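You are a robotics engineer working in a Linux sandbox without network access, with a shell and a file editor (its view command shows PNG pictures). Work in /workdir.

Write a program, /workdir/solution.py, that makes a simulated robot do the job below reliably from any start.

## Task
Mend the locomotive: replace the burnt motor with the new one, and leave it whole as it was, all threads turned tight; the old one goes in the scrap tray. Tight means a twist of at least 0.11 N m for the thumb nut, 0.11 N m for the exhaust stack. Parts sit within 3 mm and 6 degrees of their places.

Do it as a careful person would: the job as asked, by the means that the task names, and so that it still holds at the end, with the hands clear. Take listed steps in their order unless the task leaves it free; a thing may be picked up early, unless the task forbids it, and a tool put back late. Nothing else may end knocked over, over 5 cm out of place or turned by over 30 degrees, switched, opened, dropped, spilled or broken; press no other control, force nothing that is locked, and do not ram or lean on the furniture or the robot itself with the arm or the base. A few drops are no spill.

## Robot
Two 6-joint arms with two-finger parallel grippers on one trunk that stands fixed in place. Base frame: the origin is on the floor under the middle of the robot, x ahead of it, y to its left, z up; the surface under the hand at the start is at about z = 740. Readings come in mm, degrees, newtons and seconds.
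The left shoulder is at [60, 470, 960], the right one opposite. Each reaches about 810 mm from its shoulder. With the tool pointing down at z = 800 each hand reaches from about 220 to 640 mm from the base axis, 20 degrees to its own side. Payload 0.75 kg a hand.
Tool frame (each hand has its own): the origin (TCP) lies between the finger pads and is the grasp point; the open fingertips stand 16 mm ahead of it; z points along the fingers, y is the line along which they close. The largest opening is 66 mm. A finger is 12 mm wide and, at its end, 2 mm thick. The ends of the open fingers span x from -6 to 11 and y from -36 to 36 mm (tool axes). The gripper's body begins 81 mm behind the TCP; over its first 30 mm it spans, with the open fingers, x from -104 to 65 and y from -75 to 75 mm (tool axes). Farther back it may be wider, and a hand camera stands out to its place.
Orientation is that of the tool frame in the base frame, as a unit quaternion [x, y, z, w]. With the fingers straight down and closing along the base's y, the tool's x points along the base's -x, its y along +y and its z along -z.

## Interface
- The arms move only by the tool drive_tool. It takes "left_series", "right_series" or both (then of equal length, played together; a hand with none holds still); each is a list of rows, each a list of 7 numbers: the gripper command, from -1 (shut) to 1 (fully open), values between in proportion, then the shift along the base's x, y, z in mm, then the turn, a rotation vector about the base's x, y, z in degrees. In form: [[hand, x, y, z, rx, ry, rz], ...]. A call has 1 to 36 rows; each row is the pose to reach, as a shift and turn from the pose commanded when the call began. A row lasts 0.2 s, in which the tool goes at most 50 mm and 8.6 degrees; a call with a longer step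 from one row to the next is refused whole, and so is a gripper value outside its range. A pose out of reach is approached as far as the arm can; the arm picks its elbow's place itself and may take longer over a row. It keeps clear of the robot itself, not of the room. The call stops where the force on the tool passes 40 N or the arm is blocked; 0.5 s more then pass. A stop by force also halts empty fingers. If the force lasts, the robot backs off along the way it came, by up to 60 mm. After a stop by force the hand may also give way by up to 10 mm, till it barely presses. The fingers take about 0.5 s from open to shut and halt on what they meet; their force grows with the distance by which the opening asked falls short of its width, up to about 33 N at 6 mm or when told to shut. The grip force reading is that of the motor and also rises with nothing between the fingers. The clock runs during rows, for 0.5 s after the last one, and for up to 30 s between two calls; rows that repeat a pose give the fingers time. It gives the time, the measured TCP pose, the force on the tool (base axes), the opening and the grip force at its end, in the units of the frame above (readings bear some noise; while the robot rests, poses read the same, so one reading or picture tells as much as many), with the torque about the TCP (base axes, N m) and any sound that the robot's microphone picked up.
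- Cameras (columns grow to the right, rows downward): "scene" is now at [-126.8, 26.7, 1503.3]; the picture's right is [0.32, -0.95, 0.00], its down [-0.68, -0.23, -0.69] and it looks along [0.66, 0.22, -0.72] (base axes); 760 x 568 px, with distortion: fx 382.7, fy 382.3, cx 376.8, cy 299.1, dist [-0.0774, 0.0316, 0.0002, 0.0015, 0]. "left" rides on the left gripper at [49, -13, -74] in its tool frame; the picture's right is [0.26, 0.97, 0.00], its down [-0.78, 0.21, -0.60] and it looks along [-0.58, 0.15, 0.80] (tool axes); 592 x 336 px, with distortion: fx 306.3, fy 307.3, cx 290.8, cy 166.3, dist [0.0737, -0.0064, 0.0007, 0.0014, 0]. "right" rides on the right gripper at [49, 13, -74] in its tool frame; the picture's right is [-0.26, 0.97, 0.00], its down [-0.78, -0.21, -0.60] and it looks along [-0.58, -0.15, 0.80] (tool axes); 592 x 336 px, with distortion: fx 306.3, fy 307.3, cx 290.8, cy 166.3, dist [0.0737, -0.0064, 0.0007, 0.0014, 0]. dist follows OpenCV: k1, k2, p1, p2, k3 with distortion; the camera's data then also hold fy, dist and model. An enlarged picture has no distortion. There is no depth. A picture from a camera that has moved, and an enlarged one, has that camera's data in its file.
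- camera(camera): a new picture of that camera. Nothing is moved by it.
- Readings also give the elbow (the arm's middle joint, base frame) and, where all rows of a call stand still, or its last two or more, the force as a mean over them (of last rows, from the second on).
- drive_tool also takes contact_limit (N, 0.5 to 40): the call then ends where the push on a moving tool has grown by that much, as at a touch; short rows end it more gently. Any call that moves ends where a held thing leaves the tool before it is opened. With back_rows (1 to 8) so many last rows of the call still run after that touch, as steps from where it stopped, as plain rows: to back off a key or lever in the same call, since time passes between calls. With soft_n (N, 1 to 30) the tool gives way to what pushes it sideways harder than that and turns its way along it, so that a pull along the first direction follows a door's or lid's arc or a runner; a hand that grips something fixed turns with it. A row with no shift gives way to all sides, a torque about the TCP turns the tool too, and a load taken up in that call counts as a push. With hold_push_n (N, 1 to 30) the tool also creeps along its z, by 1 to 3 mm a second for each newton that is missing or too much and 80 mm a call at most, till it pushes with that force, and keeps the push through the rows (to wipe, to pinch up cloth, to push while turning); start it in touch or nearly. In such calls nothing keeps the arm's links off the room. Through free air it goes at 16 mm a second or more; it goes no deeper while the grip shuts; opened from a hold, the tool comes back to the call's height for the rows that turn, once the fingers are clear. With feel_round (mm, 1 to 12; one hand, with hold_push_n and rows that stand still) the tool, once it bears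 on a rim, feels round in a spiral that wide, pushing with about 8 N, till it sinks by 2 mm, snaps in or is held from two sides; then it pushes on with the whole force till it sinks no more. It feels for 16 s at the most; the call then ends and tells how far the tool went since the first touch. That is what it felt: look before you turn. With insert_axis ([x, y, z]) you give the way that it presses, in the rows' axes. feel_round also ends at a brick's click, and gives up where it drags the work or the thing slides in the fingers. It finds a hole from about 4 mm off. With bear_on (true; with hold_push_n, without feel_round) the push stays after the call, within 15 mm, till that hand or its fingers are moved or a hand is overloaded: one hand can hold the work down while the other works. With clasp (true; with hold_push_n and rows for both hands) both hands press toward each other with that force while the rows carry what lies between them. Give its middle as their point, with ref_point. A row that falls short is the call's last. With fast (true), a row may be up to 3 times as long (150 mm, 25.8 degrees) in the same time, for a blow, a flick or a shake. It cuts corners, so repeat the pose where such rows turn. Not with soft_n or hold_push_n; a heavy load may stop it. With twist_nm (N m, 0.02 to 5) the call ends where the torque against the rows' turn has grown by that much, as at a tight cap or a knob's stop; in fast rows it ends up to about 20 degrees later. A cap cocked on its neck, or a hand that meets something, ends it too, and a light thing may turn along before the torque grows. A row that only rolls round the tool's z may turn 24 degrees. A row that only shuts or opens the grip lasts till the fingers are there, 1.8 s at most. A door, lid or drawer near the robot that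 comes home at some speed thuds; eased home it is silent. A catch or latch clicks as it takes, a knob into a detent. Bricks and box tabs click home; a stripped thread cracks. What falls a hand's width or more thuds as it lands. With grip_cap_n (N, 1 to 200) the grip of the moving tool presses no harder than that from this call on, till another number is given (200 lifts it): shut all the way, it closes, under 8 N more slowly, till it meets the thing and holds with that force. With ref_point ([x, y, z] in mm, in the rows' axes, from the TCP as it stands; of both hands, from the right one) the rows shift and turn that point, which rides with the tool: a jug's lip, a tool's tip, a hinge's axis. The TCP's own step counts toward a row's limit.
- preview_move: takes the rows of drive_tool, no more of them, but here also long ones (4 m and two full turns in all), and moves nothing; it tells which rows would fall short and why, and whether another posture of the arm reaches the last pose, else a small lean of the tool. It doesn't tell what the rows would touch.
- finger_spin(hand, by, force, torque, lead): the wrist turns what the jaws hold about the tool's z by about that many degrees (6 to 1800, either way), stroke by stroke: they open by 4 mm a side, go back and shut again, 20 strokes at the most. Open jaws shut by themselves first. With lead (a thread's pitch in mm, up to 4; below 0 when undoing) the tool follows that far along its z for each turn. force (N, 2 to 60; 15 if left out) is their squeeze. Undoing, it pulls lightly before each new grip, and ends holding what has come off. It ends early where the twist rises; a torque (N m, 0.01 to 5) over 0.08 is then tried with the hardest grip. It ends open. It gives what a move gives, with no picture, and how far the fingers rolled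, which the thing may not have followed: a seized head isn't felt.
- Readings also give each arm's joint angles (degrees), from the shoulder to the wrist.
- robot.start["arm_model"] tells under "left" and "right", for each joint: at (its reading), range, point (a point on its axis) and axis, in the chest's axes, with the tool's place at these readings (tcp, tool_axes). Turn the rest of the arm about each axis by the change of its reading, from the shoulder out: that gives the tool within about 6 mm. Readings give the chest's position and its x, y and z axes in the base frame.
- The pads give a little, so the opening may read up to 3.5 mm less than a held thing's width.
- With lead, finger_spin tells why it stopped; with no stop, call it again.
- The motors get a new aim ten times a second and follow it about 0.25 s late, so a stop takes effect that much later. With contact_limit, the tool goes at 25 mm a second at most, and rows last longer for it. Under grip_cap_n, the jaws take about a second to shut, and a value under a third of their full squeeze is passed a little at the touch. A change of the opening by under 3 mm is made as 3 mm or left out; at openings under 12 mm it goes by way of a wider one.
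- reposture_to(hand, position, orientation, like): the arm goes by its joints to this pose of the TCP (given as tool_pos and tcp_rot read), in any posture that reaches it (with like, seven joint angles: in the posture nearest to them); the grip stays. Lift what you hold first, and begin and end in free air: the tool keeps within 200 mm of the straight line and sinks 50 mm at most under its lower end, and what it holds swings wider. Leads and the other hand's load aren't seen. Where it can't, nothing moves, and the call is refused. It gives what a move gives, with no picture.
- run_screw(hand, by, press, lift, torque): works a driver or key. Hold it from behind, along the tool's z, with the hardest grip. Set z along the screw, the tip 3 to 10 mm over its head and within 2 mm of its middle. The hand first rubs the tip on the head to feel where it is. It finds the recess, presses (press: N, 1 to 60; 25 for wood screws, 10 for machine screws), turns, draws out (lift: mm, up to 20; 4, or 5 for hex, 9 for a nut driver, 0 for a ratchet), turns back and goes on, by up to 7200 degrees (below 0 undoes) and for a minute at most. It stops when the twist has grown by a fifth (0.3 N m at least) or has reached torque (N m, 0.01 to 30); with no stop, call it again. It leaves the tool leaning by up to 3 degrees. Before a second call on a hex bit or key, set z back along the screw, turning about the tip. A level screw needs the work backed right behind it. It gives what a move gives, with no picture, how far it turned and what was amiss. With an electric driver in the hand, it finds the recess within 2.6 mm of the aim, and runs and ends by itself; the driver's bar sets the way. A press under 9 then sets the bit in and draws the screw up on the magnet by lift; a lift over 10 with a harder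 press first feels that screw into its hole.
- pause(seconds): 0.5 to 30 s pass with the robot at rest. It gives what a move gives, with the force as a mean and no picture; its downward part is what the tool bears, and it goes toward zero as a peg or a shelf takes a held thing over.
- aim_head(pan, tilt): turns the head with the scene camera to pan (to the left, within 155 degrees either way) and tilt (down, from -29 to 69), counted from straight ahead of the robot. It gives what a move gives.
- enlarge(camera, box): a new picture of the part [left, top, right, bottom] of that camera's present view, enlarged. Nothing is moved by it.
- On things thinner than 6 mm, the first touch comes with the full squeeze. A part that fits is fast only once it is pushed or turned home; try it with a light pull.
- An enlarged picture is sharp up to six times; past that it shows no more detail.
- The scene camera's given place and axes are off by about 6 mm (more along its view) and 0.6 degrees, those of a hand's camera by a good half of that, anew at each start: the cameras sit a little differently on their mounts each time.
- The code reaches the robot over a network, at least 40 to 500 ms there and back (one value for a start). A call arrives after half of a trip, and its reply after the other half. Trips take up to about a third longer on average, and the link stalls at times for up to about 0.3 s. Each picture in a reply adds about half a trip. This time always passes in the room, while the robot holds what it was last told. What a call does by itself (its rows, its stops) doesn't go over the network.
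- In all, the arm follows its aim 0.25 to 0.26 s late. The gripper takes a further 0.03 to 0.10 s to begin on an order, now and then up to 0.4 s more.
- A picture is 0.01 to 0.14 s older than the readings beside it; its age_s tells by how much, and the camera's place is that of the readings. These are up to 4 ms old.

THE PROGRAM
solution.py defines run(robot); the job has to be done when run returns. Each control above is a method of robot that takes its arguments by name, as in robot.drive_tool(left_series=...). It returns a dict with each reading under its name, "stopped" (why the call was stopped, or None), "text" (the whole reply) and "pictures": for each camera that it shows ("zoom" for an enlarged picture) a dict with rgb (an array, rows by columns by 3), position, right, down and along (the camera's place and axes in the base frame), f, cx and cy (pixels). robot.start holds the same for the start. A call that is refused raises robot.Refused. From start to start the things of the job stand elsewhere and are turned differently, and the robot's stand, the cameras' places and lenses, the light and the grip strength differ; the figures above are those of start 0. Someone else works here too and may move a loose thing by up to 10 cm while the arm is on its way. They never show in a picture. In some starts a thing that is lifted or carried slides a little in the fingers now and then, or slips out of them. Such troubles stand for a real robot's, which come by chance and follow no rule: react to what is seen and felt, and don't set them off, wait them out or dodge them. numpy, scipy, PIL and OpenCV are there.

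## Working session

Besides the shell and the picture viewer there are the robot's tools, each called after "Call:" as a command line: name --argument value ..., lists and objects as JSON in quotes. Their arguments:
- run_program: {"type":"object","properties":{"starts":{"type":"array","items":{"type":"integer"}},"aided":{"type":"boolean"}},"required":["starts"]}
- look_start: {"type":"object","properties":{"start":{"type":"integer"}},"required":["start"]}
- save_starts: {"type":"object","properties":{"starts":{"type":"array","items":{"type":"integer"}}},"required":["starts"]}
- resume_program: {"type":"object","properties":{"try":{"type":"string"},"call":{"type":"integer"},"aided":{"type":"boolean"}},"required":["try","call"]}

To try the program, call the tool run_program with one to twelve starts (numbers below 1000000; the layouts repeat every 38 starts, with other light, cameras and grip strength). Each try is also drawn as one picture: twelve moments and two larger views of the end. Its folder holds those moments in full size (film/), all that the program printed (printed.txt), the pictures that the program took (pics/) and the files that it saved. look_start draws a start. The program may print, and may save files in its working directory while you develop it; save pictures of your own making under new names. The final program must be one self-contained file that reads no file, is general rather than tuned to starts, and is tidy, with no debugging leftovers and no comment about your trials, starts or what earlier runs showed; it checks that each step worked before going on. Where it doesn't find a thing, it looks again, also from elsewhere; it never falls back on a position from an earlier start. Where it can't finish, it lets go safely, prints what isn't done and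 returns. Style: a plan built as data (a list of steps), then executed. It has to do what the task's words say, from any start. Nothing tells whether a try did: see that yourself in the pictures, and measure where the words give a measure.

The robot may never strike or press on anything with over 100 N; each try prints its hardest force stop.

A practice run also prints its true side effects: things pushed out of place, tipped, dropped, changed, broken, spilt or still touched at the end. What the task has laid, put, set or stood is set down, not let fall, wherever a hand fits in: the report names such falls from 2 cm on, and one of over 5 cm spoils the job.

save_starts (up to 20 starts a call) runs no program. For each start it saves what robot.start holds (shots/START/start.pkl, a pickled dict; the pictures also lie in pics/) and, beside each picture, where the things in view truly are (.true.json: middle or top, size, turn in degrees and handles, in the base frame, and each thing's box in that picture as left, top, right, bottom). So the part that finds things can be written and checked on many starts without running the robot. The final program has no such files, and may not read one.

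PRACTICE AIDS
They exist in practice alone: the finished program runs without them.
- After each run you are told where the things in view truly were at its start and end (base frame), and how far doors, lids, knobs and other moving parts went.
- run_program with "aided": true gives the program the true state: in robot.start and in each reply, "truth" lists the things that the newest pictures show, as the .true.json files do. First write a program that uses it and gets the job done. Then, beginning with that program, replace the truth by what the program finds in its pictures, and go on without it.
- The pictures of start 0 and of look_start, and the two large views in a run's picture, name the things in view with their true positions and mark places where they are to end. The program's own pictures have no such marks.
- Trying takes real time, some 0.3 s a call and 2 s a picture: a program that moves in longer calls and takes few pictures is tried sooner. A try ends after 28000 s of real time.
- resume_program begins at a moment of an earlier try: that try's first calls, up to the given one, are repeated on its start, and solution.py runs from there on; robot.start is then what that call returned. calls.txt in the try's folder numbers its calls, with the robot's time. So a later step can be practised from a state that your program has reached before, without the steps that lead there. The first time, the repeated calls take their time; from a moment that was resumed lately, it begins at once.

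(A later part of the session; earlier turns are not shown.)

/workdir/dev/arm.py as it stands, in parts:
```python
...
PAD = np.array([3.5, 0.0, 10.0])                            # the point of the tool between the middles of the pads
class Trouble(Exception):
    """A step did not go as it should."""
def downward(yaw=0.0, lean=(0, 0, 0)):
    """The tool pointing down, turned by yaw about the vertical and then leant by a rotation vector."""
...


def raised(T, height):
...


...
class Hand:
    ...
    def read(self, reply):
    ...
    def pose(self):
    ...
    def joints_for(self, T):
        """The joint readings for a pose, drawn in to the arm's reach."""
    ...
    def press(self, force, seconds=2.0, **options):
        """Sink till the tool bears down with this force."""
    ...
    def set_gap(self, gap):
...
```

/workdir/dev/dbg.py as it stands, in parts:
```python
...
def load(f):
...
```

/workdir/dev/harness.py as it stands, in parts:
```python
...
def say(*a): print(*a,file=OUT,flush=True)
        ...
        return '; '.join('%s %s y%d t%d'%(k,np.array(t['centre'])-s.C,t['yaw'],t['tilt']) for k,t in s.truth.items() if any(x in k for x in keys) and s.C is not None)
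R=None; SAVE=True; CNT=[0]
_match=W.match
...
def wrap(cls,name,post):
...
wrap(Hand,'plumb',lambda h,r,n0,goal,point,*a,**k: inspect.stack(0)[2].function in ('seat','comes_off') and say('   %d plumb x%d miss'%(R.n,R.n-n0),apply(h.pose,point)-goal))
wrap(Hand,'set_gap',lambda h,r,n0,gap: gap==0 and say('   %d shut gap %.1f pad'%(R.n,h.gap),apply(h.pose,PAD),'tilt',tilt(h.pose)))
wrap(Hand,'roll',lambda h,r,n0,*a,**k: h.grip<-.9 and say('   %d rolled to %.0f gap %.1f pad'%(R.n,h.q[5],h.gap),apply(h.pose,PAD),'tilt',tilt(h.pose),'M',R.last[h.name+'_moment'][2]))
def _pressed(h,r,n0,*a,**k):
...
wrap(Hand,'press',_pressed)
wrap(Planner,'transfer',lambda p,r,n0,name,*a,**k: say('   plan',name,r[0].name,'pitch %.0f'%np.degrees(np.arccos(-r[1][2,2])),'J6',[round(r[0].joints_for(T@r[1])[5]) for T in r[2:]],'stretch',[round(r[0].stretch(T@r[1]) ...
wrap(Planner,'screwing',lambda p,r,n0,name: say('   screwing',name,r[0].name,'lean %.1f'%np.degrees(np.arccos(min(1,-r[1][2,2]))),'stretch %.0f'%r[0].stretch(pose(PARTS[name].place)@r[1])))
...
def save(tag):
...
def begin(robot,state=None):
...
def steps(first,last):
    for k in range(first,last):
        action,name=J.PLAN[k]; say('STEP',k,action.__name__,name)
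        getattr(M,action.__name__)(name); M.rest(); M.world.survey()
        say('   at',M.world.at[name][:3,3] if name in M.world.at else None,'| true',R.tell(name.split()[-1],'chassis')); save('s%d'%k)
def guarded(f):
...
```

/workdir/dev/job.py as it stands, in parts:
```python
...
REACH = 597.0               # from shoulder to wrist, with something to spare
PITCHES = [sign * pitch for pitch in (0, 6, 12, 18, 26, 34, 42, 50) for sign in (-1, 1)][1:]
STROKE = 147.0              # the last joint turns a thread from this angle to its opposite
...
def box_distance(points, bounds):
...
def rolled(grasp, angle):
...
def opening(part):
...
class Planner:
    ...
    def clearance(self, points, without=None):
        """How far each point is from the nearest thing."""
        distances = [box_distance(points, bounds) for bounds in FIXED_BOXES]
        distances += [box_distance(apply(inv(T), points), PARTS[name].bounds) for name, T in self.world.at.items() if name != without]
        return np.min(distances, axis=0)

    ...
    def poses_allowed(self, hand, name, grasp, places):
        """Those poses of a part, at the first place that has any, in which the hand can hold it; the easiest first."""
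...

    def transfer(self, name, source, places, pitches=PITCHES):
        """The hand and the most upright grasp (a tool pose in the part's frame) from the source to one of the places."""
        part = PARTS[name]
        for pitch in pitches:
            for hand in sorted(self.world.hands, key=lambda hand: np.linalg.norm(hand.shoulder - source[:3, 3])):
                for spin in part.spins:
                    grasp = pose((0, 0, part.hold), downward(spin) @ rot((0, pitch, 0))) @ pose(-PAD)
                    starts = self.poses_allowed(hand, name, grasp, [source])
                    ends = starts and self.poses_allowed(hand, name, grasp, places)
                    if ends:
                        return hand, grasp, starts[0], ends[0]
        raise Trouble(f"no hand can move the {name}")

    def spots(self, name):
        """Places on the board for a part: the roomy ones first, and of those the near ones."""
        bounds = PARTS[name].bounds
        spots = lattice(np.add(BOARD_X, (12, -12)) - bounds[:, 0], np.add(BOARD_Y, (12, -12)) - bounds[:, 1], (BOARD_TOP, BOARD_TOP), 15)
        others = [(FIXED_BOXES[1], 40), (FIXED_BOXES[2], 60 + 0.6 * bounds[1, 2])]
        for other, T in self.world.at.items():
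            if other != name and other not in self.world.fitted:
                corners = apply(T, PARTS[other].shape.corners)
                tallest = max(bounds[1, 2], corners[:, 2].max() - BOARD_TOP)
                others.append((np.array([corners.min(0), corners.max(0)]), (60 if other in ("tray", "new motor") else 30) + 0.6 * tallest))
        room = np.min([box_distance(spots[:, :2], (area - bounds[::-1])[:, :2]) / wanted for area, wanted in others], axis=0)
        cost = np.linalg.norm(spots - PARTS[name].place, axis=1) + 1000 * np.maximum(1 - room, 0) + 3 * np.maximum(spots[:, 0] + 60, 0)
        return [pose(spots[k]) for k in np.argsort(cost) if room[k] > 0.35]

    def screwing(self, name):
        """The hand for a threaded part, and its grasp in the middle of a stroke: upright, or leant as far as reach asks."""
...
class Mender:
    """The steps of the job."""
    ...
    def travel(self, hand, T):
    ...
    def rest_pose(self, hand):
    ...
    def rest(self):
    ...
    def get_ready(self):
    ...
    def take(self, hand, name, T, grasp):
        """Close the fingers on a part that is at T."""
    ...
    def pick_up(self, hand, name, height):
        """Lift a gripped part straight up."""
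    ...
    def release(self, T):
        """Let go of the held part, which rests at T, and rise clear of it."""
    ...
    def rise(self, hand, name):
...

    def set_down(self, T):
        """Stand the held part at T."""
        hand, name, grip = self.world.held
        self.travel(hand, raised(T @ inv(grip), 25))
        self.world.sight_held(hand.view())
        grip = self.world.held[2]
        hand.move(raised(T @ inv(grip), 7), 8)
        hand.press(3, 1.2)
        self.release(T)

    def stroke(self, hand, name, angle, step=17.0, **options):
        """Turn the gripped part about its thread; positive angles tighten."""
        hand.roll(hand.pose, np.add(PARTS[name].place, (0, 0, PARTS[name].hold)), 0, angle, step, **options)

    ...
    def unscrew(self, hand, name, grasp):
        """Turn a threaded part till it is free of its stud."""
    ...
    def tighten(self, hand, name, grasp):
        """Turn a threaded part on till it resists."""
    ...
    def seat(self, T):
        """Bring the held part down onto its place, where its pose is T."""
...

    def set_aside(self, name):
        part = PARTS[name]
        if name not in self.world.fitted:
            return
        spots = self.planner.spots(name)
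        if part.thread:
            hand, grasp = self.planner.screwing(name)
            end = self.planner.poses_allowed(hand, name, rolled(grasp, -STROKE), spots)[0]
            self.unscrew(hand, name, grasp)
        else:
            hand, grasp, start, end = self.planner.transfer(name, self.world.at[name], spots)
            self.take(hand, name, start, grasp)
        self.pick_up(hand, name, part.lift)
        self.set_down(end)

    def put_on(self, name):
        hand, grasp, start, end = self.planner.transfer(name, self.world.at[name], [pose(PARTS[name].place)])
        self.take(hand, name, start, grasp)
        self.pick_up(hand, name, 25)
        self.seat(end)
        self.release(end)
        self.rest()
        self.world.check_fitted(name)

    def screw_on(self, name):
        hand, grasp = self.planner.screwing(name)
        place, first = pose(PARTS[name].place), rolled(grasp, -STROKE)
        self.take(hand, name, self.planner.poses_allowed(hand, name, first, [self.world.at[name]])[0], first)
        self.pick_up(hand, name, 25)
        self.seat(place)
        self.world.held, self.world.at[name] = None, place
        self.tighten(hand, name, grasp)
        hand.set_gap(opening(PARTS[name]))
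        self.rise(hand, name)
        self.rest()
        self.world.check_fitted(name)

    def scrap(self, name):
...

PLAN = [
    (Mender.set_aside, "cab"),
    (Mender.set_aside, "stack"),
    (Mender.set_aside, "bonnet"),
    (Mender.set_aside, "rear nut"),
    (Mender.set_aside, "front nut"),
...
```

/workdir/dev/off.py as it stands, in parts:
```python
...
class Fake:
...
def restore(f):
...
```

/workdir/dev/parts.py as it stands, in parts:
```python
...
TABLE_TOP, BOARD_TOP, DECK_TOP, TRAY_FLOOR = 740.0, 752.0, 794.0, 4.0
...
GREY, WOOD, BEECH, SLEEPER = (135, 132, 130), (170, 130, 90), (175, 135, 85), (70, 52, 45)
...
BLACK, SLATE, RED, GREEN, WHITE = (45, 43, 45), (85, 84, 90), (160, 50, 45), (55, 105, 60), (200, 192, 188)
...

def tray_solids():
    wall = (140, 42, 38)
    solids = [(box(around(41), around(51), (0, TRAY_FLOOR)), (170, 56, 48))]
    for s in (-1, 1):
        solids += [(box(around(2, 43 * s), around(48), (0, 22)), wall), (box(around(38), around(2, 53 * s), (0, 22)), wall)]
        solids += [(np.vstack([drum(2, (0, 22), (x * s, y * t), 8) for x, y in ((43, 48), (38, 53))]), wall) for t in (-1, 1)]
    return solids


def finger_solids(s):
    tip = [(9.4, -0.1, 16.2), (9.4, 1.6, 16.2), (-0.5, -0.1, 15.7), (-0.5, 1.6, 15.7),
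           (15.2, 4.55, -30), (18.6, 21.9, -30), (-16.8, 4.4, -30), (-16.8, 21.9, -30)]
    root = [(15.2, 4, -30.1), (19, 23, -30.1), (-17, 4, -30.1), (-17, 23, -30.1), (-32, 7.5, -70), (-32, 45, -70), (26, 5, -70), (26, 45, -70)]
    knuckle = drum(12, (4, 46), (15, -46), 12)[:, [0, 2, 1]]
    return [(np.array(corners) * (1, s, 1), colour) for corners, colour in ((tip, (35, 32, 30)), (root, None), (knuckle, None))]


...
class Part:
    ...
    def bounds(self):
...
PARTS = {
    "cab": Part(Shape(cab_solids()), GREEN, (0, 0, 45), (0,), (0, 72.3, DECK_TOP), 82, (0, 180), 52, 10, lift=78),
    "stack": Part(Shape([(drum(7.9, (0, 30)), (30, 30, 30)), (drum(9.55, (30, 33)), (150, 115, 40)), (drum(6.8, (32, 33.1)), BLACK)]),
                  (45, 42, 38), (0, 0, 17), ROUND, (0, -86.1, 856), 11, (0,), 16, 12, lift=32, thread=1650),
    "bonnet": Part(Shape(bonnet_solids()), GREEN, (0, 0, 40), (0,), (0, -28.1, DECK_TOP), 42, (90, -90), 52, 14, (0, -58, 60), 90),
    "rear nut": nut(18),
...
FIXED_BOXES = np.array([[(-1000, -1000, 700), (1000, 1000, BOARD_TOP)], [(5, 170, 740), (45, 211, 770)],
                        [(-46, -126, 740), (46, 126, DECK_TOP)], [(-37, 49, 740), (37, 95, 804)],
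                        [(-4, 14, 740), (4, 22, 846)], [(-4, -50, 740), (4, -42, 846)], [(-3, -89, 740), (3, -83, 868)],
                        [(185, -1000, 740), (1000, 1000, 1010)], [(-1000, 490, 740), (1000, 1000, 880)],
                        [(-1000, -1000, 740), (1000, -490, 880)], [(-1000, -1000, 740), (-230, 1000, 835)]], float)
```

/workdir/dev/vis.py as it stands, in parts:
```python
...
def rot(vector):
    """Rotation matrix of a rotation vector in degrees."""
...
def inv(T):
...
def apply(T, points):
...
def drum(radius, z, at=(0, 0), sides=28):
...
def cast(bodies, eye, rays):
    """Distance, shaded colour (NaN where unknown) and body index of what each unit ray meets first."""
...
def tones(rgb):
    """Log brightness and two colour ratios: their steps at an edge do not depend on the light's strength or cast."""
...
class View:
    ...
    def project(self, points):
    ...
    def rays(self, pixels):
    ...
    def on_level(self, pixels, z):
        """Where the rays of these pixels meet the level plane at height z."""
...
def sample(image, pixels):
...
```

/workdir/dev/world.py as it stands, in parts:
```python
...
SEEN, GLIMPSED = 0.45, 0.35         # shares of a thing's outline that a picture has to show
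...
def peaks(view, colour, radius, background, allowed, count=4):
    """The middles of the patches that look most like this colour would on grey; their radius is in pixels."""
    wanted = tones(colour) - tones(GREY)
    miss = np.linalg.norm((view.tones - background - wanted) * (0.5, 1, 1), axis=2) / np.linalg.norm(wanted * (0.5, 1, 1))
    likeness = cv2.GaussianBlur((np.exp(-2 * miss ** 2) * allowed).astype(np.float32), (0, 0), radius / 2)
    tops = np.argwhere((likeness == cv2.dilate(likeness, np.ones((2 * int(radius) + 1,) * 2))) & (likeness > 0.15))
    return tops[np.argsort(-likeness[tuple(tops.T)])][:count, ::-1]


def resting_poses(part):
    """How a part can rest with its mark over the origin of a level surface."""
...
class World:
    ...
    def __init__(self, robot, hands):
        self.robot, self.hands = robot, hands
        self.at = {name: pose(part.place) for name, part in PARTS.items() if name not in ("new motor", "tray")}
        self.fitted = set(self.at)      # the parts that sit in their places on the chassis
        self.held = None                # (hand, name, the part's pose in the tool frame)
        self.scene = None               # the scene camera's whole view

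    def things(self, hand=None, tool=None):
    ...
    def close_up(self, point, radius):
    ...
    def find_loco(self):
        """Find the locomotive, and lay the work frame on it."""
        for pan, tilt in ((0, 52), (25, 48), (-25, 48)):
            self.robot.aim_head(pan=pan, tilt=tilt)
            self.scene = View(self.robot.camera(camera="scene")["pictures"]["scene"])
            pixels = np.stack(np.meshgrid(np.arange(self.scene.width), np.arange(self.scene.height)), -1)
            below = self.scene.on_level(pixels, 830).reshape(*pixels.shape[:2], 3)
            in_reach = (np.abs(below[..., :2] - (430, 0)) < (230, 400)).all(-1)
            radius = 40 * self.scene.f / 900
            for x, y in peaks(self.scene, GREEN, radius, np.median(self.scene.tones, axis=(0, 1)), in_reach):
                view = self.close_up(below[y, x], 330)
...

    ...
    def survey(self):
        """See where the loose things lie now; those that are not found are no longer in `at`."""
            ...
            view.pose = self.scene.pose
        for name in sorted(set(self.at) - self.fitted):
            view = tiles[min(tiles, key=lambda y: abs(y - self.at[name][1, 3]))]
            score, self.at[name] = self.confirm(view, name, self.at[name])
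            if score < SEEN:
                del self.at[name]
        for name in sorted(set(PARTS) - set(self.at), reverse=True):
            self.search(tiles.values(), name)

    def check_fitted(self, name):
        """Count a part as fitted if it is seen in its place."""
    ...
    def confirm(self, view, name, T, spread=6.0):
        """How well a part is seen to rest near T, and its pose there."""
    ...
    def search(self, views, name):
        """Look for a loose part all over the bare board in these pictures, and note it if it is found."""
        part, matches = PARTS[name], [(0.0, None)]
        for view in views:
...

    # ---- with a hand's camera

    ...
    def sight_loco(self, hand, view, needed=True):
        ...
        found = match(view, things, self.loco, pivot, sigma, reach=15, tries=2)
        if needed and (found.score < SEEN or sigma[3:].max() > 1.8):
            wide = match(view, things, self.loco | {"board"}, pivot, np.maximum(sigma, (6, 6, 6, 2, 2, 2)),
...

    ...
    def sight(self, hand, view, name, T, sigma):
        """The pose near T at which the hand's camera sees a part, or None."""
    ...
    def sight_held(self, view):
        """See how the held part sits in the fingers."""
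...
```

View /tmp/m.png

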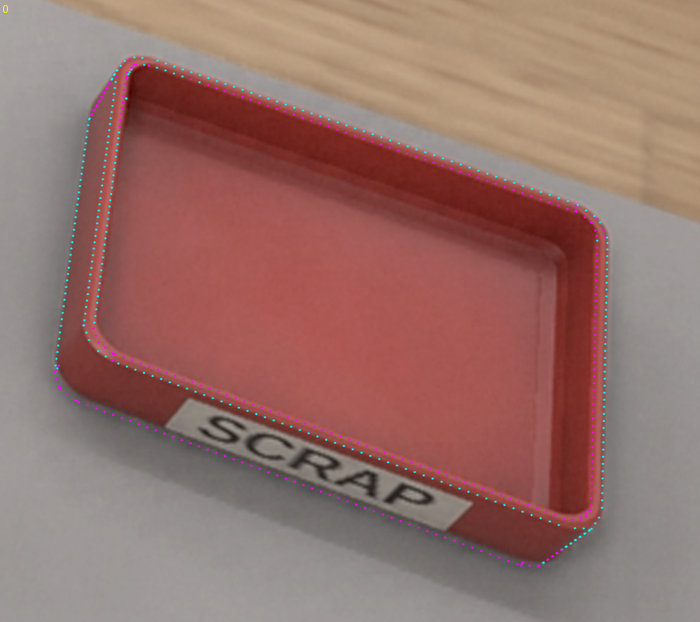

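```bash
cd /workdir; python3 - <<'E'
s=open('dev/parts.py').read()
old=s[s.index("def tray_solids"):s.index("def finger_solids")]
s=s.replace(old,'''def tray_solids():
    corners = [drum(radius, [z], (x, y), 12) for radius, z in ((4.5, 0), (6.3, 2.5), (7, 22)) for x in (-38, 38) for y in (-48, 48)]
    return [(np.vstack(corners), (150, 50, 45))]


''')
s=s.replace(''',
                        [(-1000, -1000, 740), (1000, -490, 880)], [(-1000, -1000, 740), (-230, 1000, 835)]], float)''',''',
                        [(-1000, -1000, 740), (1000, -490, 880)]], float)
TRUNK = np.array([(-1000, -1000, 740), (200, 1000, 842)], float)         # in the base frame''')
open('dev/parts.py','w').write(s)

s=open('dev/world.py').read()
s=s.replace('''        self.held = None    ''','''        self.scrapped = set()           # the parts that lie in the tray
        self.held = None    ''')
s=s.replace('''        for name in sorted(set(self.at) - self.fitted):''','''        loose = set(PARTS) - self.fitted - self.scrapped
        for name in sorted(loose & set(self.at)):''')
s=s.replace('''            if score < SEEN:
                del self.at[name]
        for name in sorted(set(PARTS) - set(self.at), reverse=True):''','''            if score < GLIMPSED:
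                del self.at[name]
        for name in sorted(loose - set(self.at), reverse=True):''')
old=s[s.index("        part, matches = PARTS[name], [(0.0, None)]"):s.index("    # ---- with a hand's camera")]
new='''        part, candidates = PARTS[name], []
        for view in views:
            small = np.stack(np.meshgrid(np.arange(2, view.width, 4), np.arange(2, view.height, 4)), -1)
            _, colours, owner = cast(list(self.things().values()), view.pose[:3, 3], view.rays(small))
            bare = ((owner == 0) & (np.abs(colours - GREY).max(1) < 1)).reshape(small.shape[:2])
            if bare.sum() > 200:
                background = np.median(view.tones[2::4, 2::4][bare], axis=0)
                bare = cv2.resize(bare.astype(np.uint8), (view.width, view.height), interpolation=cv2.INTER_NEAREST)
                radius = 0.4 * np.ptp(part.bounds, axis=0).min() * view.f * -view.pose[2, 2] / (view.pose[2, 3] - BOARD_TOP)
                candidates += [(likeness, pixel, view, bare) for likeness, pixel in peaks(view, part.colour, radius, background, bare)]
        best = GLIMPSED
        for _, pixel, view, bare in sorted(candidates, key=lambda candidate: -candidate[0])[:6]:
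            for T in resting_poses(part):
                T = pose((*view.on_level(pixel, BOARD_TOP + apply(T, part.mark)[2])[0, :2], BOARD_TOP)) @ T
                score, T = self.confirm(view, name, T, 8.0)
                if score > best and sample(bare, view.project(apply(T, part.mark))[None, None])[0, 0]:
                    best, self.at[name] = score, T
            if best > SEEN:
                return

    def check_scrapped(self, name):
        """Count a part as scrapped if something dark is seen in the red tray."""
        tray = self.at["tray"]
        view = self.close_up(tray[:3, 3], 110)
        inside = np.stack(np.meshgrid(np.arange(-40, 41), np.arange(-50, 51), [22]), -1)[:, :, 0]
        redness = sample(view.tones, view.project(apply(tray, inside)))[..., 1]
        if np.mean(redness < 0.5 * np.median(redness)) < 0.025:
            raise Trouble(f"the {name} is not seen in the tray")
        self.scrapped.add(name)

'''
s=s.replace(old,new)
s=s.replace('''    """The middles of the patches that look most like this colour would on grey; their radius is in pixels."""''','''    """The patches that look most like this colour would on grey, as (likeness, middle); their radius is in pixels."""''')
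s=s.replace('''    return tops[np.argsort(-likeness[tuple(tops.T)])][:count, ::-1]''','''    return sorted(((likeness[y, x], (x, y)) for y, x in tops), reverse=True)[:count]''')
s=s.replace("for x, y in peaks(self.scene, GREEN","for _, (x, y) in peaks(self.scene, GREEN")
s=s.replace("        if needed and (found.score < SEEN or sigma[3:].max() > 1.8):","        if needed and found.score < SEEN:")
open('dev/world.py','w').write(s)

s=open('dev/job.py').read()
s=s.replace("PITCHES = [sign * pitch for pitch in (0, 6, 12, 18, 26, 34, 42, 50) for sign in (-1, 1)][1:]","PITCHES = [sign * pitch for pitch in (0, 6, 12, 18, 26, 34, 42, 50, 64, 78, 90) for sign in (1, -1)][1:]")
s=s.replace('''        distances = [box_distance(points, bounds) for bounds in FIXED_BOXES]
''','''        distances = [box_distance(points, bounds) for bounds in FIXED_BOXES] + [box_distance(apply(self.world.hands[0].frame, points), TRUNK)]
''')
s=s.replace('''        distances += [box_distance(apply(inv(T), points), PARTS[name].bounds) for name, T in self.world.at.items() if name != without]''',
'''        distances += [box_distance(apply(inv(T), points), PARTS[name].bounds) for name, T in self.world.at.items() if name != without]''')
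old=s[s.index("    def transfer(self"):s.index("    def spots(self")]
new='''    def transfer(self, name, source, places):
        """The hand, the most upright grasp (a tool pose in the part's frame) and the part's two poses for a move, or None."""
        part = PARTS[name]
        tilts = [math.degrees(math.acos(min(1, T[2, 2]))) for T in (source, places[0])]
        for pitch in sorted(PITCHES, key=lambda pitch: max(abs(abs(pitch) - tilt) for tilt in tilts)):
            for hand in sorted(self.world.hands, key=lambda hand: np.linalg.norm(hand.shoulder - source[:3, 3])):
                for spin in part.spins:
                    grasp = pose((0, 0, part.hold), downward(spin) @ rot((0, pitch, 0))) @ pose(-PAD)
                    starts = self.poses_allowed(hand, name, grasp, [source])
                    ends = starts and self.poses_allowed(hand, name, grasp, places)
                    if ends:
                        return hand, grasp, starts[0], ends[0]
        return None

    def onto_stud(self, name, source):
        """The same for the move of a threaded part to its place, gripped for the first stroke."""
        hand, grasp = self.screwing(name)
        starts = self.poses_allowed(hand, name, rolled(grasp, -STROKE), [source])
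        return (hand, rolled(grasp, -STROKE), starts[0], pose(PARTS[name].place)) if starts else None

    def stopover(self, name, plan_from):
        """A move to a resting pose on the board from which a plan can be made."""
        for spot in self.spots(name)[:60:4]:
            for T in resting_poses(PARTS[name]):
                move = plan_from(spot @ T) and self.transfer(name, self.world.at[name], [spot @ T])
                if move:
                    return move
        raise Trouble(f"no hand can move the {name}")

'''
s=s.replace(old,new)
s=s.replace('''        cost = np.linalg.norm(spots - PARTS[name].place, axis=1) + 1000 * np.maximum(1 - room, 0) + 3 * np.maximum(spots[:, 0] + 60, 0)
        return [pose(spots[k]) for k in np.argsort(cost) if room[k] > 0.35]''','''        in_view = apply(self.world.hands[0].frame, spots)[:, 0] + bounds[0, 0] > TRUNK[1, 0] + 45
        cost = np.linalg.norm(spots - PARTS[name].place, axis=1) + 600 * np.maximum(1 - room, 0) + 0.5 * np.maximum(spots[:, 0], -60)
        return [pose(spots[k]) for k in np.argsort(cost) if room[k] > 0.35 and in_view[k]]''')
old=s[s.index("    def set_down(self"):s.index("    def stroke(self")]
new='''    def fetch(self, name, plan_from):
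        """Pick up a part as planned from where it is, if need be by way of a stopover; returns its planned end pose."""
        for _ in range(3):
            plan = plan_from(self.world.at[name])
            hand, grasp, start, end = plan or self.planner.stopover(name, plan_from)
            height = PARTS[name].lift if name in self.world.fitted else 25
            self.take(hand, name, start, grasp)
            self.pick_up(hand, name, height)
            if plan:
                return end
            self.set_down(end)
            self.rest()
            self.world.survey()
        raise Trouble(f"the {name} does not lie right for any hand")

    def set_down(self, T, onto=None):
        """Stand the held part at T, on the board or on a loose thing."""
        world = self.world
        hand, name, grip = world.held
        self.travel(hand, raised(T @ inv(grip), 30))
        view = hand.view()
        world.sight_held(view)
        if onto and world.sight(hand, view, onto, world.at[onto], (4, 4, 2.5, 0.7, 0.7, 4)) is None:
            raise Trouble(f"the {onto} is not where it was")
        grip = world.held[2]
        hand.move(raised(T @ inv(grip), 7), 8)
        hand.press(3, 1.2)
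        if (hand.pose @ grip)[2, 3] > T[2, 3] + 5:
            raise Trouble(f"the {name} does not come down")
        self.release(T)

'''
s=s.replace(old,new)
old=s[s.index("    def set_aside(self"):s.index("PLAN = [")]
new='''    def set_aside(self, name):
        part, spots = PARTS[name], self.planner.spots(name)
        if part.thread:
            hand, grasp = self.planner.screwing(name)
            end = self.planner.poses_allowed(hand, name, rolled(grasp, -STROKE), spots)[0]
            self.unscrew(hand, name, grasp)
            self.pick_up(hand, name, part.lift)
        else:
            end = self.fetch(name, lambda source: self.planner.transfer(name, source, spots))
        self.set_down(end)

    def scrap(self, name):
        places = [self.world.at["tray"] @ pose((0, 0, TRAY_FLOOR))]
        self.set_down(self.fetch(name, lambda source: self.planner.transfer(name, source, places)), "tray")
        self.rest()
        self.world.check_scrapped(name)

    def put_on(self, name):
        end = self.fetch(name, lambda source: self.planner.transfer(name, source, [pose(PARTS[name].place)]))
        self.seat(end)
        self.release(end)
        self.rest()
        self.world.check_fitted(name)

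    def screw_on(self, name):
        hand, grasp = self.planner.screwing(name)
        place = self.fetch(name, lambda source: self.planner.onto_stud(name, source))
        self.seat(place)
        self.world.held, self.world.at[name] = None, place
        self.tighten(hand, name, grasp)
        hand.set_gap(opening(PARTS[name]))
        self.rise(hand, name)
        self.rest()
        self.world.check_fitted(name)


'''
s=s.replace(old,new)
open('dev/job.py','w').write(s)
s=open('dev/harness.py').read()
s=s.replace("lambda p,r,n0,name,*a,**k: say('   plan'","lambda p,r,n0,name,*a,**k: r and say('   plan'")
s=s.replace("wrap(Hand,'set_gap',lambda h,r,n0,gap: gap==0 and say(","wrap(Hand,'set_gap',lambda h,r,n0,gap: gap==0 and inspect.stack(0)[3].function!='regrip' and say(")
s=s.replace("h.grip<-.9 and say('   %d rolled","h.grip<-.9 and (VERBOSE or inspect.stack(0)[3].function!='unscrew') and say('   %d rolled").replace("R=None; SAVE","VERBOSE=False; R=None; SAVE")
s=s.replace("R.tell(name.split()[-1],'chassis')","R.tell(name.split()[-1] if 'motor' not in name else name)")
open('dev/harness.py','w').write(s)
E
cat > dev/t_plan.py <<'E'
"""offline: plan the whole job for each known layout"""
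from off import *
import json, glob
def world_for(n):
    M=Mender(Fake(n)); tr={t['name']:t for f in glob.glob('/workdir/shots/%d/pics/*.true.json'%n) for t in json.load(open(f)) if 'centre' in t}
    C=np.array(tr['locomotive chassis']['centre'] if 'locomotive chassis' in tr else np.add(tr['engine bonnet']['centre'],(0,28,0)))*(1,1,0)
    for h in M.hands: h.frame=pose(C); h.q=h.joints_for(M.rest_pose(h))
    w=M.world; w.at['tray']=pose((50,-290,752)); m=tr.get('new motor',{'centre':C+(0,250,774),'tilt':0}); c=np.array(m['centre'])-C
    w.at['new motor']=pose((c[0],c[1],752)) if m['tilt']<45 else pose(c,rot((0,90,0)))@pose((0,0,-22.5))
    return M,C
def tell(r):
    h,g,a,b=r; return '%s%+d(%d,%d)'%(h.name[0],round(math.degrees(math.atan2(-(g[:3,:3].T@(0,0,1))[0],-g[2,2])*-1)),h.joints_for(a@g)[5],h.joints_for(b@g)[5])
if __name__=='__main__':
  for n in map(int,sys.argv[1:]):
    M,C=world_for(n); w,p=M.world,M.planner; out=[]; t=time.time()
    try:
      for act,name in PLAN:
        part=PARTS[name]; k=act.__name__
        if k=='set_aside':
            sp=p.spots(name)
            if part.thread: h,g=p.screwing(name); end=p.poses_allowed(h,name,rolled(g,-STROKE),sp)[0]; s='%s~%.1f'%(h.name[0],np.degrees(np.arccos(min(1,-g[2,2]))))
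            else: r=p.transfer(name,w.at[name],sp); end=r[3]; s=tell(r)
            w.fitted.discard(name); s+='@%d,%d'%tuple(end[:2,3])
        else:
            f=(lambda T:p.onto_stud(name,T)) if k=='screw_on' else (lambda T:p.transfer(name,T,[w.at['tray']@pose((0,0,4))] if k=='scrap' else [pose(part.place)]))
            r=f(w.at[name]); s=''
            if not r: r=p.stopover(name,f); w.at[name]=r[3]; s='VIA '+tell(r)+'@%d,%d '%tuple(r[3][:2,3]); r=f(w.at[name])
            s+=tell(r) if k!='screw_on' else ''; end=r[3]; (w.fitted.discard if k=='scrap' else w.fitted.add)(name)
        w.at[name]=end; out.append(name[:2]+' '+s) if s else 0
    except Exception as e: out.append('FAIL %s %r'%(name,e))
    print(n,C[:2],'%.0fs'%(time.time()-t),' | '.join(out))
E
cd dev; python3 t_plan.py 0 1 2 3 4 5 6 7 8 9 10 11 12 13 14 15 16 17 18 19; python3 - <<'E'
from off import *
from dbg import load
import glob
M=restore('/workdir/runs/031_start11/fail.pkl'); w=M.world
f=sorted(glob.glob('/workdir/runs/031_start11/pics/*zoom.png'))
v=load(f[-2]); v.pose=w.scene.pose; t=time.time(); w.search([v],'tray'); print(time.time()-t,w.at['tray'][:3,3],w.confirm(v,'tray',w.at['tray'])[0])
E
```

```text
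1.4869070053100586 [  49.64 -290.91  752.  ] 0.6304625449724619Traceback (most recent call last):
  File "/workdir/dev/t_plan.py", line 15, in <module>
    M,C=world_for(n); w,p=M.world,M.planner; out=[]; t=time.time()
        ~~~~~~~~~^^^
  File "/workdir/dev/t_plan.py", line 6, in world_for
    C=np.array(tr['locomotive chassis']['centre'] if 'locomotive chassis' in tr else np.add(tr['engine bonnet']['centre'],(0,28,0)))*(1,1,0)
                                                                                            ~~^^^^^^^^^^^^^^^^^
KeyError: 'engine bonnet'
```

```bash
cd /workdir/dev; python3 - <<'E'
s=open('t_plan.py').read()
s=s.replace("C=np.array(tr['locomotive chassis']['centre'] if 'locomotive chassis' in tr else np.add(tr['engine bonnet']['centre'],(0,28,0)))*(1,1,0)",
"C=next(np.add(tr[k]['centre'],d) for k,d in (('locomotive chassis',0),('engine bonnet',(0,28,0)),('scrap tray',(-50,290,0)),('locomotive project board',(35,0,0)),('locomotive cab',(0,-68,0))) if k in tr)*(1.,1,0)")
open('t_plan.py','w').write(s)
E
(python3 t_plan.py 0 1 2 3 4 5 6 7 8 9 > /tmp/a.txt 2>&1 &) ; python3 t_plan.py 10 11 12 13 14 15 16 17 18 19; sleep 5; cat /tmp/a.txt
```

```text
Traceback (most recent call last):
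  File "/workdir/dev/t_plan.py", line 15, in <module>
    M,C=world_for(n); w,p=M.world,M.planner; out=[]; t=time.time()
        ~~~~~~~~~^^^
  File "/workdir/dev/t_plan.py", line 6, in world_for
    C=next(np.add(tr[k]['centre'],d) for k,d in (('locomotive chassis',0),('engine bonnet',(0,28,0)),('scrap tray',(-50,290,0)),('locomotive project board',(35,0,0)),('locomotive cab',(0,-68,0))) if k in tr)*(1.,1,0)
      ~~~~^^^^^^^^^^^^^^^^^^^^^^^^^^^^^^^^^^^^^^^^^^^^^^^^^^^^^^^^^^^^^^^^^^^^^^^^^^^^^^^^^^^^^^^^^^^^^^^^^^^^^^^^^^^^^^^^^^^^^^^^^^^^^^^^^^^^^^^^^^^^^^^^^^^^^^^^^^^^^^^^^^^^^^^^^^^^^^^^^^^^^^^^^^^^^^^^^^^^^
StopIterationTraceback (most recent call last):
  File "/workdir/dev/t_plan.py", line 15, in <module>
    M,C=world_for(n); w,p=M.world,M.planner; out=[]; t=time.time()
        ~~~~~~~~~^^^
  File "/workdir/dev/t_plan.py", line 6, in world_for
    C=next(np.add(tr[k]['centre'],d) for k,d in (('locomotive chassis',0),('engine bonnet',(0,28,0)),('scrap tray',(-50,290,0)),('locomotive project board',(35,0,0)),('locomotive cab',(0,-68,0))) if k in tr)*(1.,1,0)
      ~~~~^^^^^^^^^^^^^^^^^^^^^^^^^^^^^^^^^^^^^^^^^^^^^^^^^^^^^^^^^^^^^^^^^^^^^^^^^^^^^^^^^^^^^^^^^^^^^^^^^^^^^^^^^^^^^^^^^^^^^^^^^^^^^^^^^^^^^^^^^^^^^^^^^^^^^^^^^^^^^^^^^^^^^^^^^^^^^^^^^^^^^^^^^^^^^^^^^^^^^
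StopIteration
```

```bash
cd /workdir/dev; ls ../shots/0 ../shots/0/pics | head -20; sed -i "s#glob.glob('/workdir/shots/%d/pics/\*.true.json'%n) for t in json.load(open(f))#glob.glob('/workdir/shots/%d/pics/*.true.json'%n) for t in (lambda d: d if isinstance(d,list) else d.get('things',d))(json.load(open(f)))#" t_plan.py
(python3 t_plan.py 0 1 2 3 4 5 6 7 8 9 > /tmp/a.txt 2>&1 &) ; python3 t_plan.py 10 11 12 13 14 15 16 17 18 19 2>&1 | cut -c1-600; sleep 8; cut -c1-600 /tmp/a.txt
```

```text
../shots/0:
pics
start.pkl

../shots/0/pics:
000_left.json
000_left.png
000_left.true.json
000_right.json
000_right.png
000_right.true.json
000_scene.json
000_scene.png
000_scene.true.json
10 [385. -45.] 2s ca l+0(53,42)@-93,295 | st r~0.0@-94,-209 | bo r+0(-39,-28)@-107,-29 | re r~0.0@-123,119 | fr r~0.0@-79,-283 | ba r+0(-38,-45)@93,-14 | bu r+0(-8,19) | ne l+12(-48,144) | ba r+0(-45,-38) | bo r+0(-28,-39) | ca l+0(42,53)
11 [385.  55.] 2s ca l+0(46,39)@-93,221 | st r~0.0@-94,-209 | bo l+0(143,153)@-107,-29 | re l~0.0@-64,357 | fr l~0.0@-108,104 | ba l+0(-36,-44)@93,0 | bu r+6(145,-24) | ne l+0(-63,-7) | ba l+0(-44,-36) | bo l+0(153,143) | ca l+0(39,46)
12 [435.   5.] 2s ca l+0(46,37)@-136,281 | st r~0.0@-138,-89 | bo r+6(137,122)@-150,-265 | re l~0.0@-123,14 | fr r~0.0@-138,74 | ba r+6(138,-31)@-91,-59 | bu r+6(107,21) | ne l+12(24,136) | ba r+6(-31,138) | bo r+6(122,137) | ca l+0(37,46)
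13 [435.  55.] 1s ca l+0(42,9)@66,340 | st r~0.0@-138,-89 | bo l+6(136,142)@-150,59 | re l~0.0@-167,208 | fr l~2.0@97,193 | ba l+0(-40,-67)@-148,326 | bu r+18(135,-48) | ne l+0(3,-11) | ba l+0(-67,-40) | bo l+6(142,136) | ca l+0(9,42)
14 [385. -95.] 2s ca r+0(53,34)@-93,-212 | st r~0.0@-123,-89 | bo r+0(-42,-28)@-107,29 | re r~0.0@-123,178 | fr r~0.0@-79,-357 | ba r+0(-41,-49)@93,-14 | bu r+0(-11,12) | ne l+26(-9,139) | ba r+0(-49,-41) | bo r+0(-28,-42) | ca r+0(34,53)
15 [385. -45.] 2s ca l+0(53,42)@-93,295 | st r~0.0@-94,-209 | bo r+0(-39,-28)@-107,-29 | re r~0.0@-123,119 | fr r~0.0@-79,-283 | ba r+0(-38,-45)@93,-14 | bu r+0(-8,19) | ne l+12(-45,144) | ba r+0(-45,-38) | bo r+0(-28,-39) | ca l+0(42,53)
16 [385.  55.] 2s ca l+0(46,34)@-93,251 | st r~0.0@-94,-209 | bo l+0(143,153)@-107,-29 | re l~0.0@-123,119 | fr l~0.0@24,357 | ba l+0(-36,-45)@93,0 | bu r+6(145,-24) | ne l+0(24,-7) | ba l+0(-45,-36) | bo l+0(153,143) | ca l+0(34,46)
17 [435. 105.] 4s ca l+0(37,18)@-122,281 | st l~1.0@-138,-89 | bo l+0(136,143)@-150,59 | re l~0.0@-123,-164 | fr l~0.0@-94,-59 | ba l+0(-44,127)@93,0 | bu VIA l+26(106,146)@-107,-252 r+0(-9,-25) | ne l+0(16,-14) | ba l+0(127,-44) | bo l+0(143,136) | ca l+0(18,37)
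18 [435. -45.] 2s ca l+12(-124,-117)@-136,281 | st r~0.0@-138,-89 | bo r+0(-43,-53)@-150,-265 | re r~0.0@-123,14 | fr r~0.0@-123,74 | ba r+0(-42,-37)@-91,-59 | bu r+0(-12,17) | ne l+26(-43,130) | ba r+0(-37,-42) | bo r+0(-53,-43) | ca l+12(-117,-124)
19 [385.  55.] 1s ca l+0(46,29)@-93,281 | st r~0.0@-94,-209 | bo l+0(143,153)@-107,-29 | re l~0.0@-123,119 | fr l~0.0@97,178 | ba l+0(-36,-45)@93,0 | bu r+6(145,-24) | ne l+0(-70,-7) | ba l+0(-45,-36) | bo l+0(153,143) | ca l+0(29,46)
0 [435. 105.] 3s ca l+0(37,27)@-136,236 | st l~1.0@-138,-89 | bo l+0(136,144)@-150,44 | re l~0.0@-123,-164 | fr l~0.0@97,193 | ba l+0(-44,127)@93,0 | bu VIA l+26(106,146)@-107,-252 r+0(-9,-26) | ne l+0(-13,-14) | ba l+0(127,-44) | bo l+0(144,136) | ca l+0(27,37)
1 [435.  55.] 1s ca l+0(42,34)@-136,251 | st r~0.0@-138,-89 | bo l+6(136,142)@-150,59 | re l~0.0@97,193 | fr l~2.0@-94,-59 | ba l+0(-40,128)@93,44 | bu r+18(135,-48) | ne l+0(-10,-11) | ba l+0(128,-40) | bo l+6(142,136) | ca l+0(34,42)
2 [435. -95.] 3s ca r+12(-124,-134)@-136,-242 | st r~0.0@-138,-89 | bo r+0(-46,-27)@-150,59 | re r~0.0@-94,-59 | fr r~0.0@-20,-178 | ba r+0(-45,-52)@93,-14 | bu r+0(-16,11) | ne l+34(84,130) | ba r+0(-52,-45) | bo r+0(-27,-46) | ca r+12(-134,-124)
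3 [485. -45.] 2s ca l+26(-119,-98)@-122,281 | st r~0.0@-138,-89 | bo r+6(129,108)@-150,-265 | re r~7.5@-123,14 | fr r~0.0@-123,74 | ba r+6(131,-38)@-91,-59 | bu r+6(100,14) | ne l+34(87,122) | ba r+6(-38,131) | bo r+6(108,129) | ca l+26(-98,-119)
4 [435. -45.] 6s ca l+12(-124,-120)@-122,281 | st r~0.0@-138,-89 | bo r+0(-43,-53)@-150,-265 | re r~0.0@-123,14 | fr r~0.0@-123,74 | ba r+0(-42,-37)@-91,-59 | bu r+0(-12,17) | ne VIA l+90(-146,-87)@16,229 l-64(63,108) | ba r+0(-37,-42) | bo r+0(-53,-43) | ca l+12(-120,-124)
5 [385. -45.] 2s ca l+0(53,32)@66,266 | st r~0.0@-94,-209 | bo r+0(-39,-28)@-107,-29 | re r~0.0@-123,119 | fr r~0.0@-79,-283 | ba r+0(-38,-45)@93,-14 | bu r+0(-8,19) | ne l+12(-121,144) | ba r+0(-45,-38) | bo r+0(-28,-39) | ca l+0(32,53)
6 [435.   5.] 2s ca l+0(45,45)@-136,221 | st r~0.0@-138,-89 | bo r+6(137,122)@-150,-265 | re l~0.0@-123,14 | fr r~0.0@-138,74 | ba r+6(138,-31)@-91,-59 | bu r+6(107,20) | ne l+12(0,136) | ba r+6(-31,138) | bo r+6(122,137) | ca l+0(45,45)
7 [435. -95.] 2s ca r+12(-124,-134)@-136,-242 | st r~0.0@-138,-89 | bo r+0(-46,-27)@-150,59 | re r~0.0@-94,-59 | fr r~0.0@-20,-178 | ba r+0(-45,-52)@93,-14 | bu r+0(-16,11) | ne l+34(82,130) | ba r+0(-52,-45) | bo r+0(-27,-46) | ca r+12(-134,-124)
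8 [385. -95.] 2s ca r+0(53,34)@-93,-212 | st r~0.0@-123,-89 | bo r+0(-42,-28)@-107,29 | re r~0.0@-108,178 | fr r~0.0@-79,-357 | ba r+0(-41,-49)@93,-14 | bu r+0(-11,12) | ne l+26(-14,139) | ba r+0(-49,-41) | bo r+0(-28,-42) | ca r+0(34,53)
9 [385.   5.] 1s ca l+0(50,27)@-93,340 | st r~0.0@-94,-209 | bo r+0(-35,-25)@-107,-29 | re l~0.0@-123,119 | fr r~0.0@-79,-283 | ba r+0(-35,-44)@93,-59 | bu r+0(-5,25) | ne l+0(9,-4) | ba r+0(-44,-35) | bo r+0(-25,-35) | ca l+0(27,50)
```

```bash
cd /workdir; cat > solution.py <<'E'
import sys; sys.path.insert(0,'/workdir/dev')
from harness import *
@guarded
def run(robot):
    R,M=begin(robot); M.get_ready(); save('ready'); steps(0,14)
E
```

```text
(no output)
```

Call:
run_program --starts '[11,3]' --aided true

```text
start 11: the program ran to its end; ended at 851 s after 470 calls; force stops 0; side effects: lo weight is still touched; picture: runs/032_start11/film.png
truly, at the start (base frame, mm): new motor middle [407.0, 303.0, 774.0], turned -78.0 degrees; engine bonnet middle [385.0, 27.0, 825.0], turned -90.0 degrees; locomotive cab middle [385.0, 123.0, 846.0], turned -90.0 degrees; exhaust stack middle [385.0, -31.0, 872.0], turned -90.0 degrees; scrap tray top [435.0, -235.0, 756.0], turned 90.0 degrees; locomotive chassis middle [385.0, 55.0, 814.0], turned -90.0 degrees; locomotive project board middle [350.0, 55.0, 760.0], turned -90.0 degrees; scrap tray middle [435.0, -235.0, 763.0], turned -90.0 degrees; locomotive leaflet middle [644.0, 68.0, 873.0], turned -96.0 degrees
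truly, at the end (base frame, mm): new motor middle [382.0, 40.0, 804.0], turned -18.0 degrees; ballast weight middle [377.0, 40.0, 831.0], turned -90.0 degrees; engine bonnet middle [277.0, 27.0, 783.0], turned -90.0 degrees; locomotive cab middle [294.0, 273.0, 804.0], turned -90.0 degrees; thumb nut middle [277.0, 160.0, 758.0], turned -83.0 degrees; thumb nut middle [377.0, 9.0, 845.0], turned -139.0 degrees; exhaust stack middle [291.0, -155.0, 768.0], turned -106.0 degrees; burnt motor middle [438.0, -235.0, 778.0], turned 69.0 degrees; scrap tray top [435.0, -235.0, 756.0], turned 90.0 degrees; locomotive chassis middle [380.0, 55.0, 816.0], turned -90.0 degrees; locomotive project board middle [350.0, 55.0, 760.0], turned -90.0 degrees; locomotive leaflet middle [644.0, 68.0, 873.0], turned -96.0 degrees; scrap tray middle [435.0, -235.0, 763.0], turned -90.0 degrees; green t-shirt middle [551.0, -547.0, 776.0], its own corners (two of the hem, then the upper outer ends) [[631.0, -550.0, 743.0], [556.0, -569.0, 741.0], [533.0, -447.0, 741.0], [611.0, -618.0, 743.0]], the middle of its top edge [458.0, -493.0, 742.0], 17% lying open

start 3: the program ran to its end; ended at 475 s after 269 calls; force stops 0; side effects: none; picture: runs/032_start3/film.png
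truly, at the start (base frame, mm): new motor middle [556.0, 172.0, 774.0], turned 137.0 degrees; engine bonnet middle [485.0, -73.0, 825.0], turned -90.0 degrees; locomotive cab middle [485.0, 23.0, 846.0], turned -90.0 degrees; exhaust stack middle [485.0, -131.0, 872.0], turned -90.0 degrees; scrap tray top [535.0, -335.0, 756.0], turned 90.0 degrees; locomotive chassis middle [485.0, -45.0, 814.0], turned -90.0 degrees; scrap tray middle [535.0, -335.0, 763.0], turned -90.0 degrees; locomotive project board middle [450.0, -45.0, 760.0], turned -90.0 degrees
truly, at the end (base frame, mm): new motor middle [559.0, 171.0, 774.0], turned 138.0 degrees; ballast weight middle [497.0, -61.0, 831.0], turned -90.0 degrees; engine bonnet middle [339.0, -313.0, 783.0], turned -90.0 degrees; locomotive cab middle [365.0, 229.0, 804.0], turned -89.0 degrees; thumb nut middle [365.0, -33.0, 758.0], turned -8.0 degrees; thumb nut middle [499.0, -92.0, 843.0], turned 4.0 degrees; exhaust stack middle [350.0, -135.0, 768.0], turned -58.0 degrees; burnt motor middle [493.0, -60.0, 804.0], turned -90.0 degrees; scrap tray top [541.0, -336.0, 756.0], turned 90.0 degrees; locomotive chassis middle [495.0, -46.0, 816.0], turned -90.0 degrees; locomotive project board middle [455.0, -47.0, 760.0], turned -90.0 degrees; locomotive leaflet middle [743.0, -21.0, 873.0], turned -96.0 degrees; scrap tray middle [541.0, -336.0, 763.0], turned -90.0 degrees; duster middle [580.0, 513.0, 757.0], its own corners [[600.0, 525.0, 741.0], [648.0, 583.0, 741.0], [575.0, 565.0, 743.0], [554.0, 410.0, 742.0]], 33% lying open
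```

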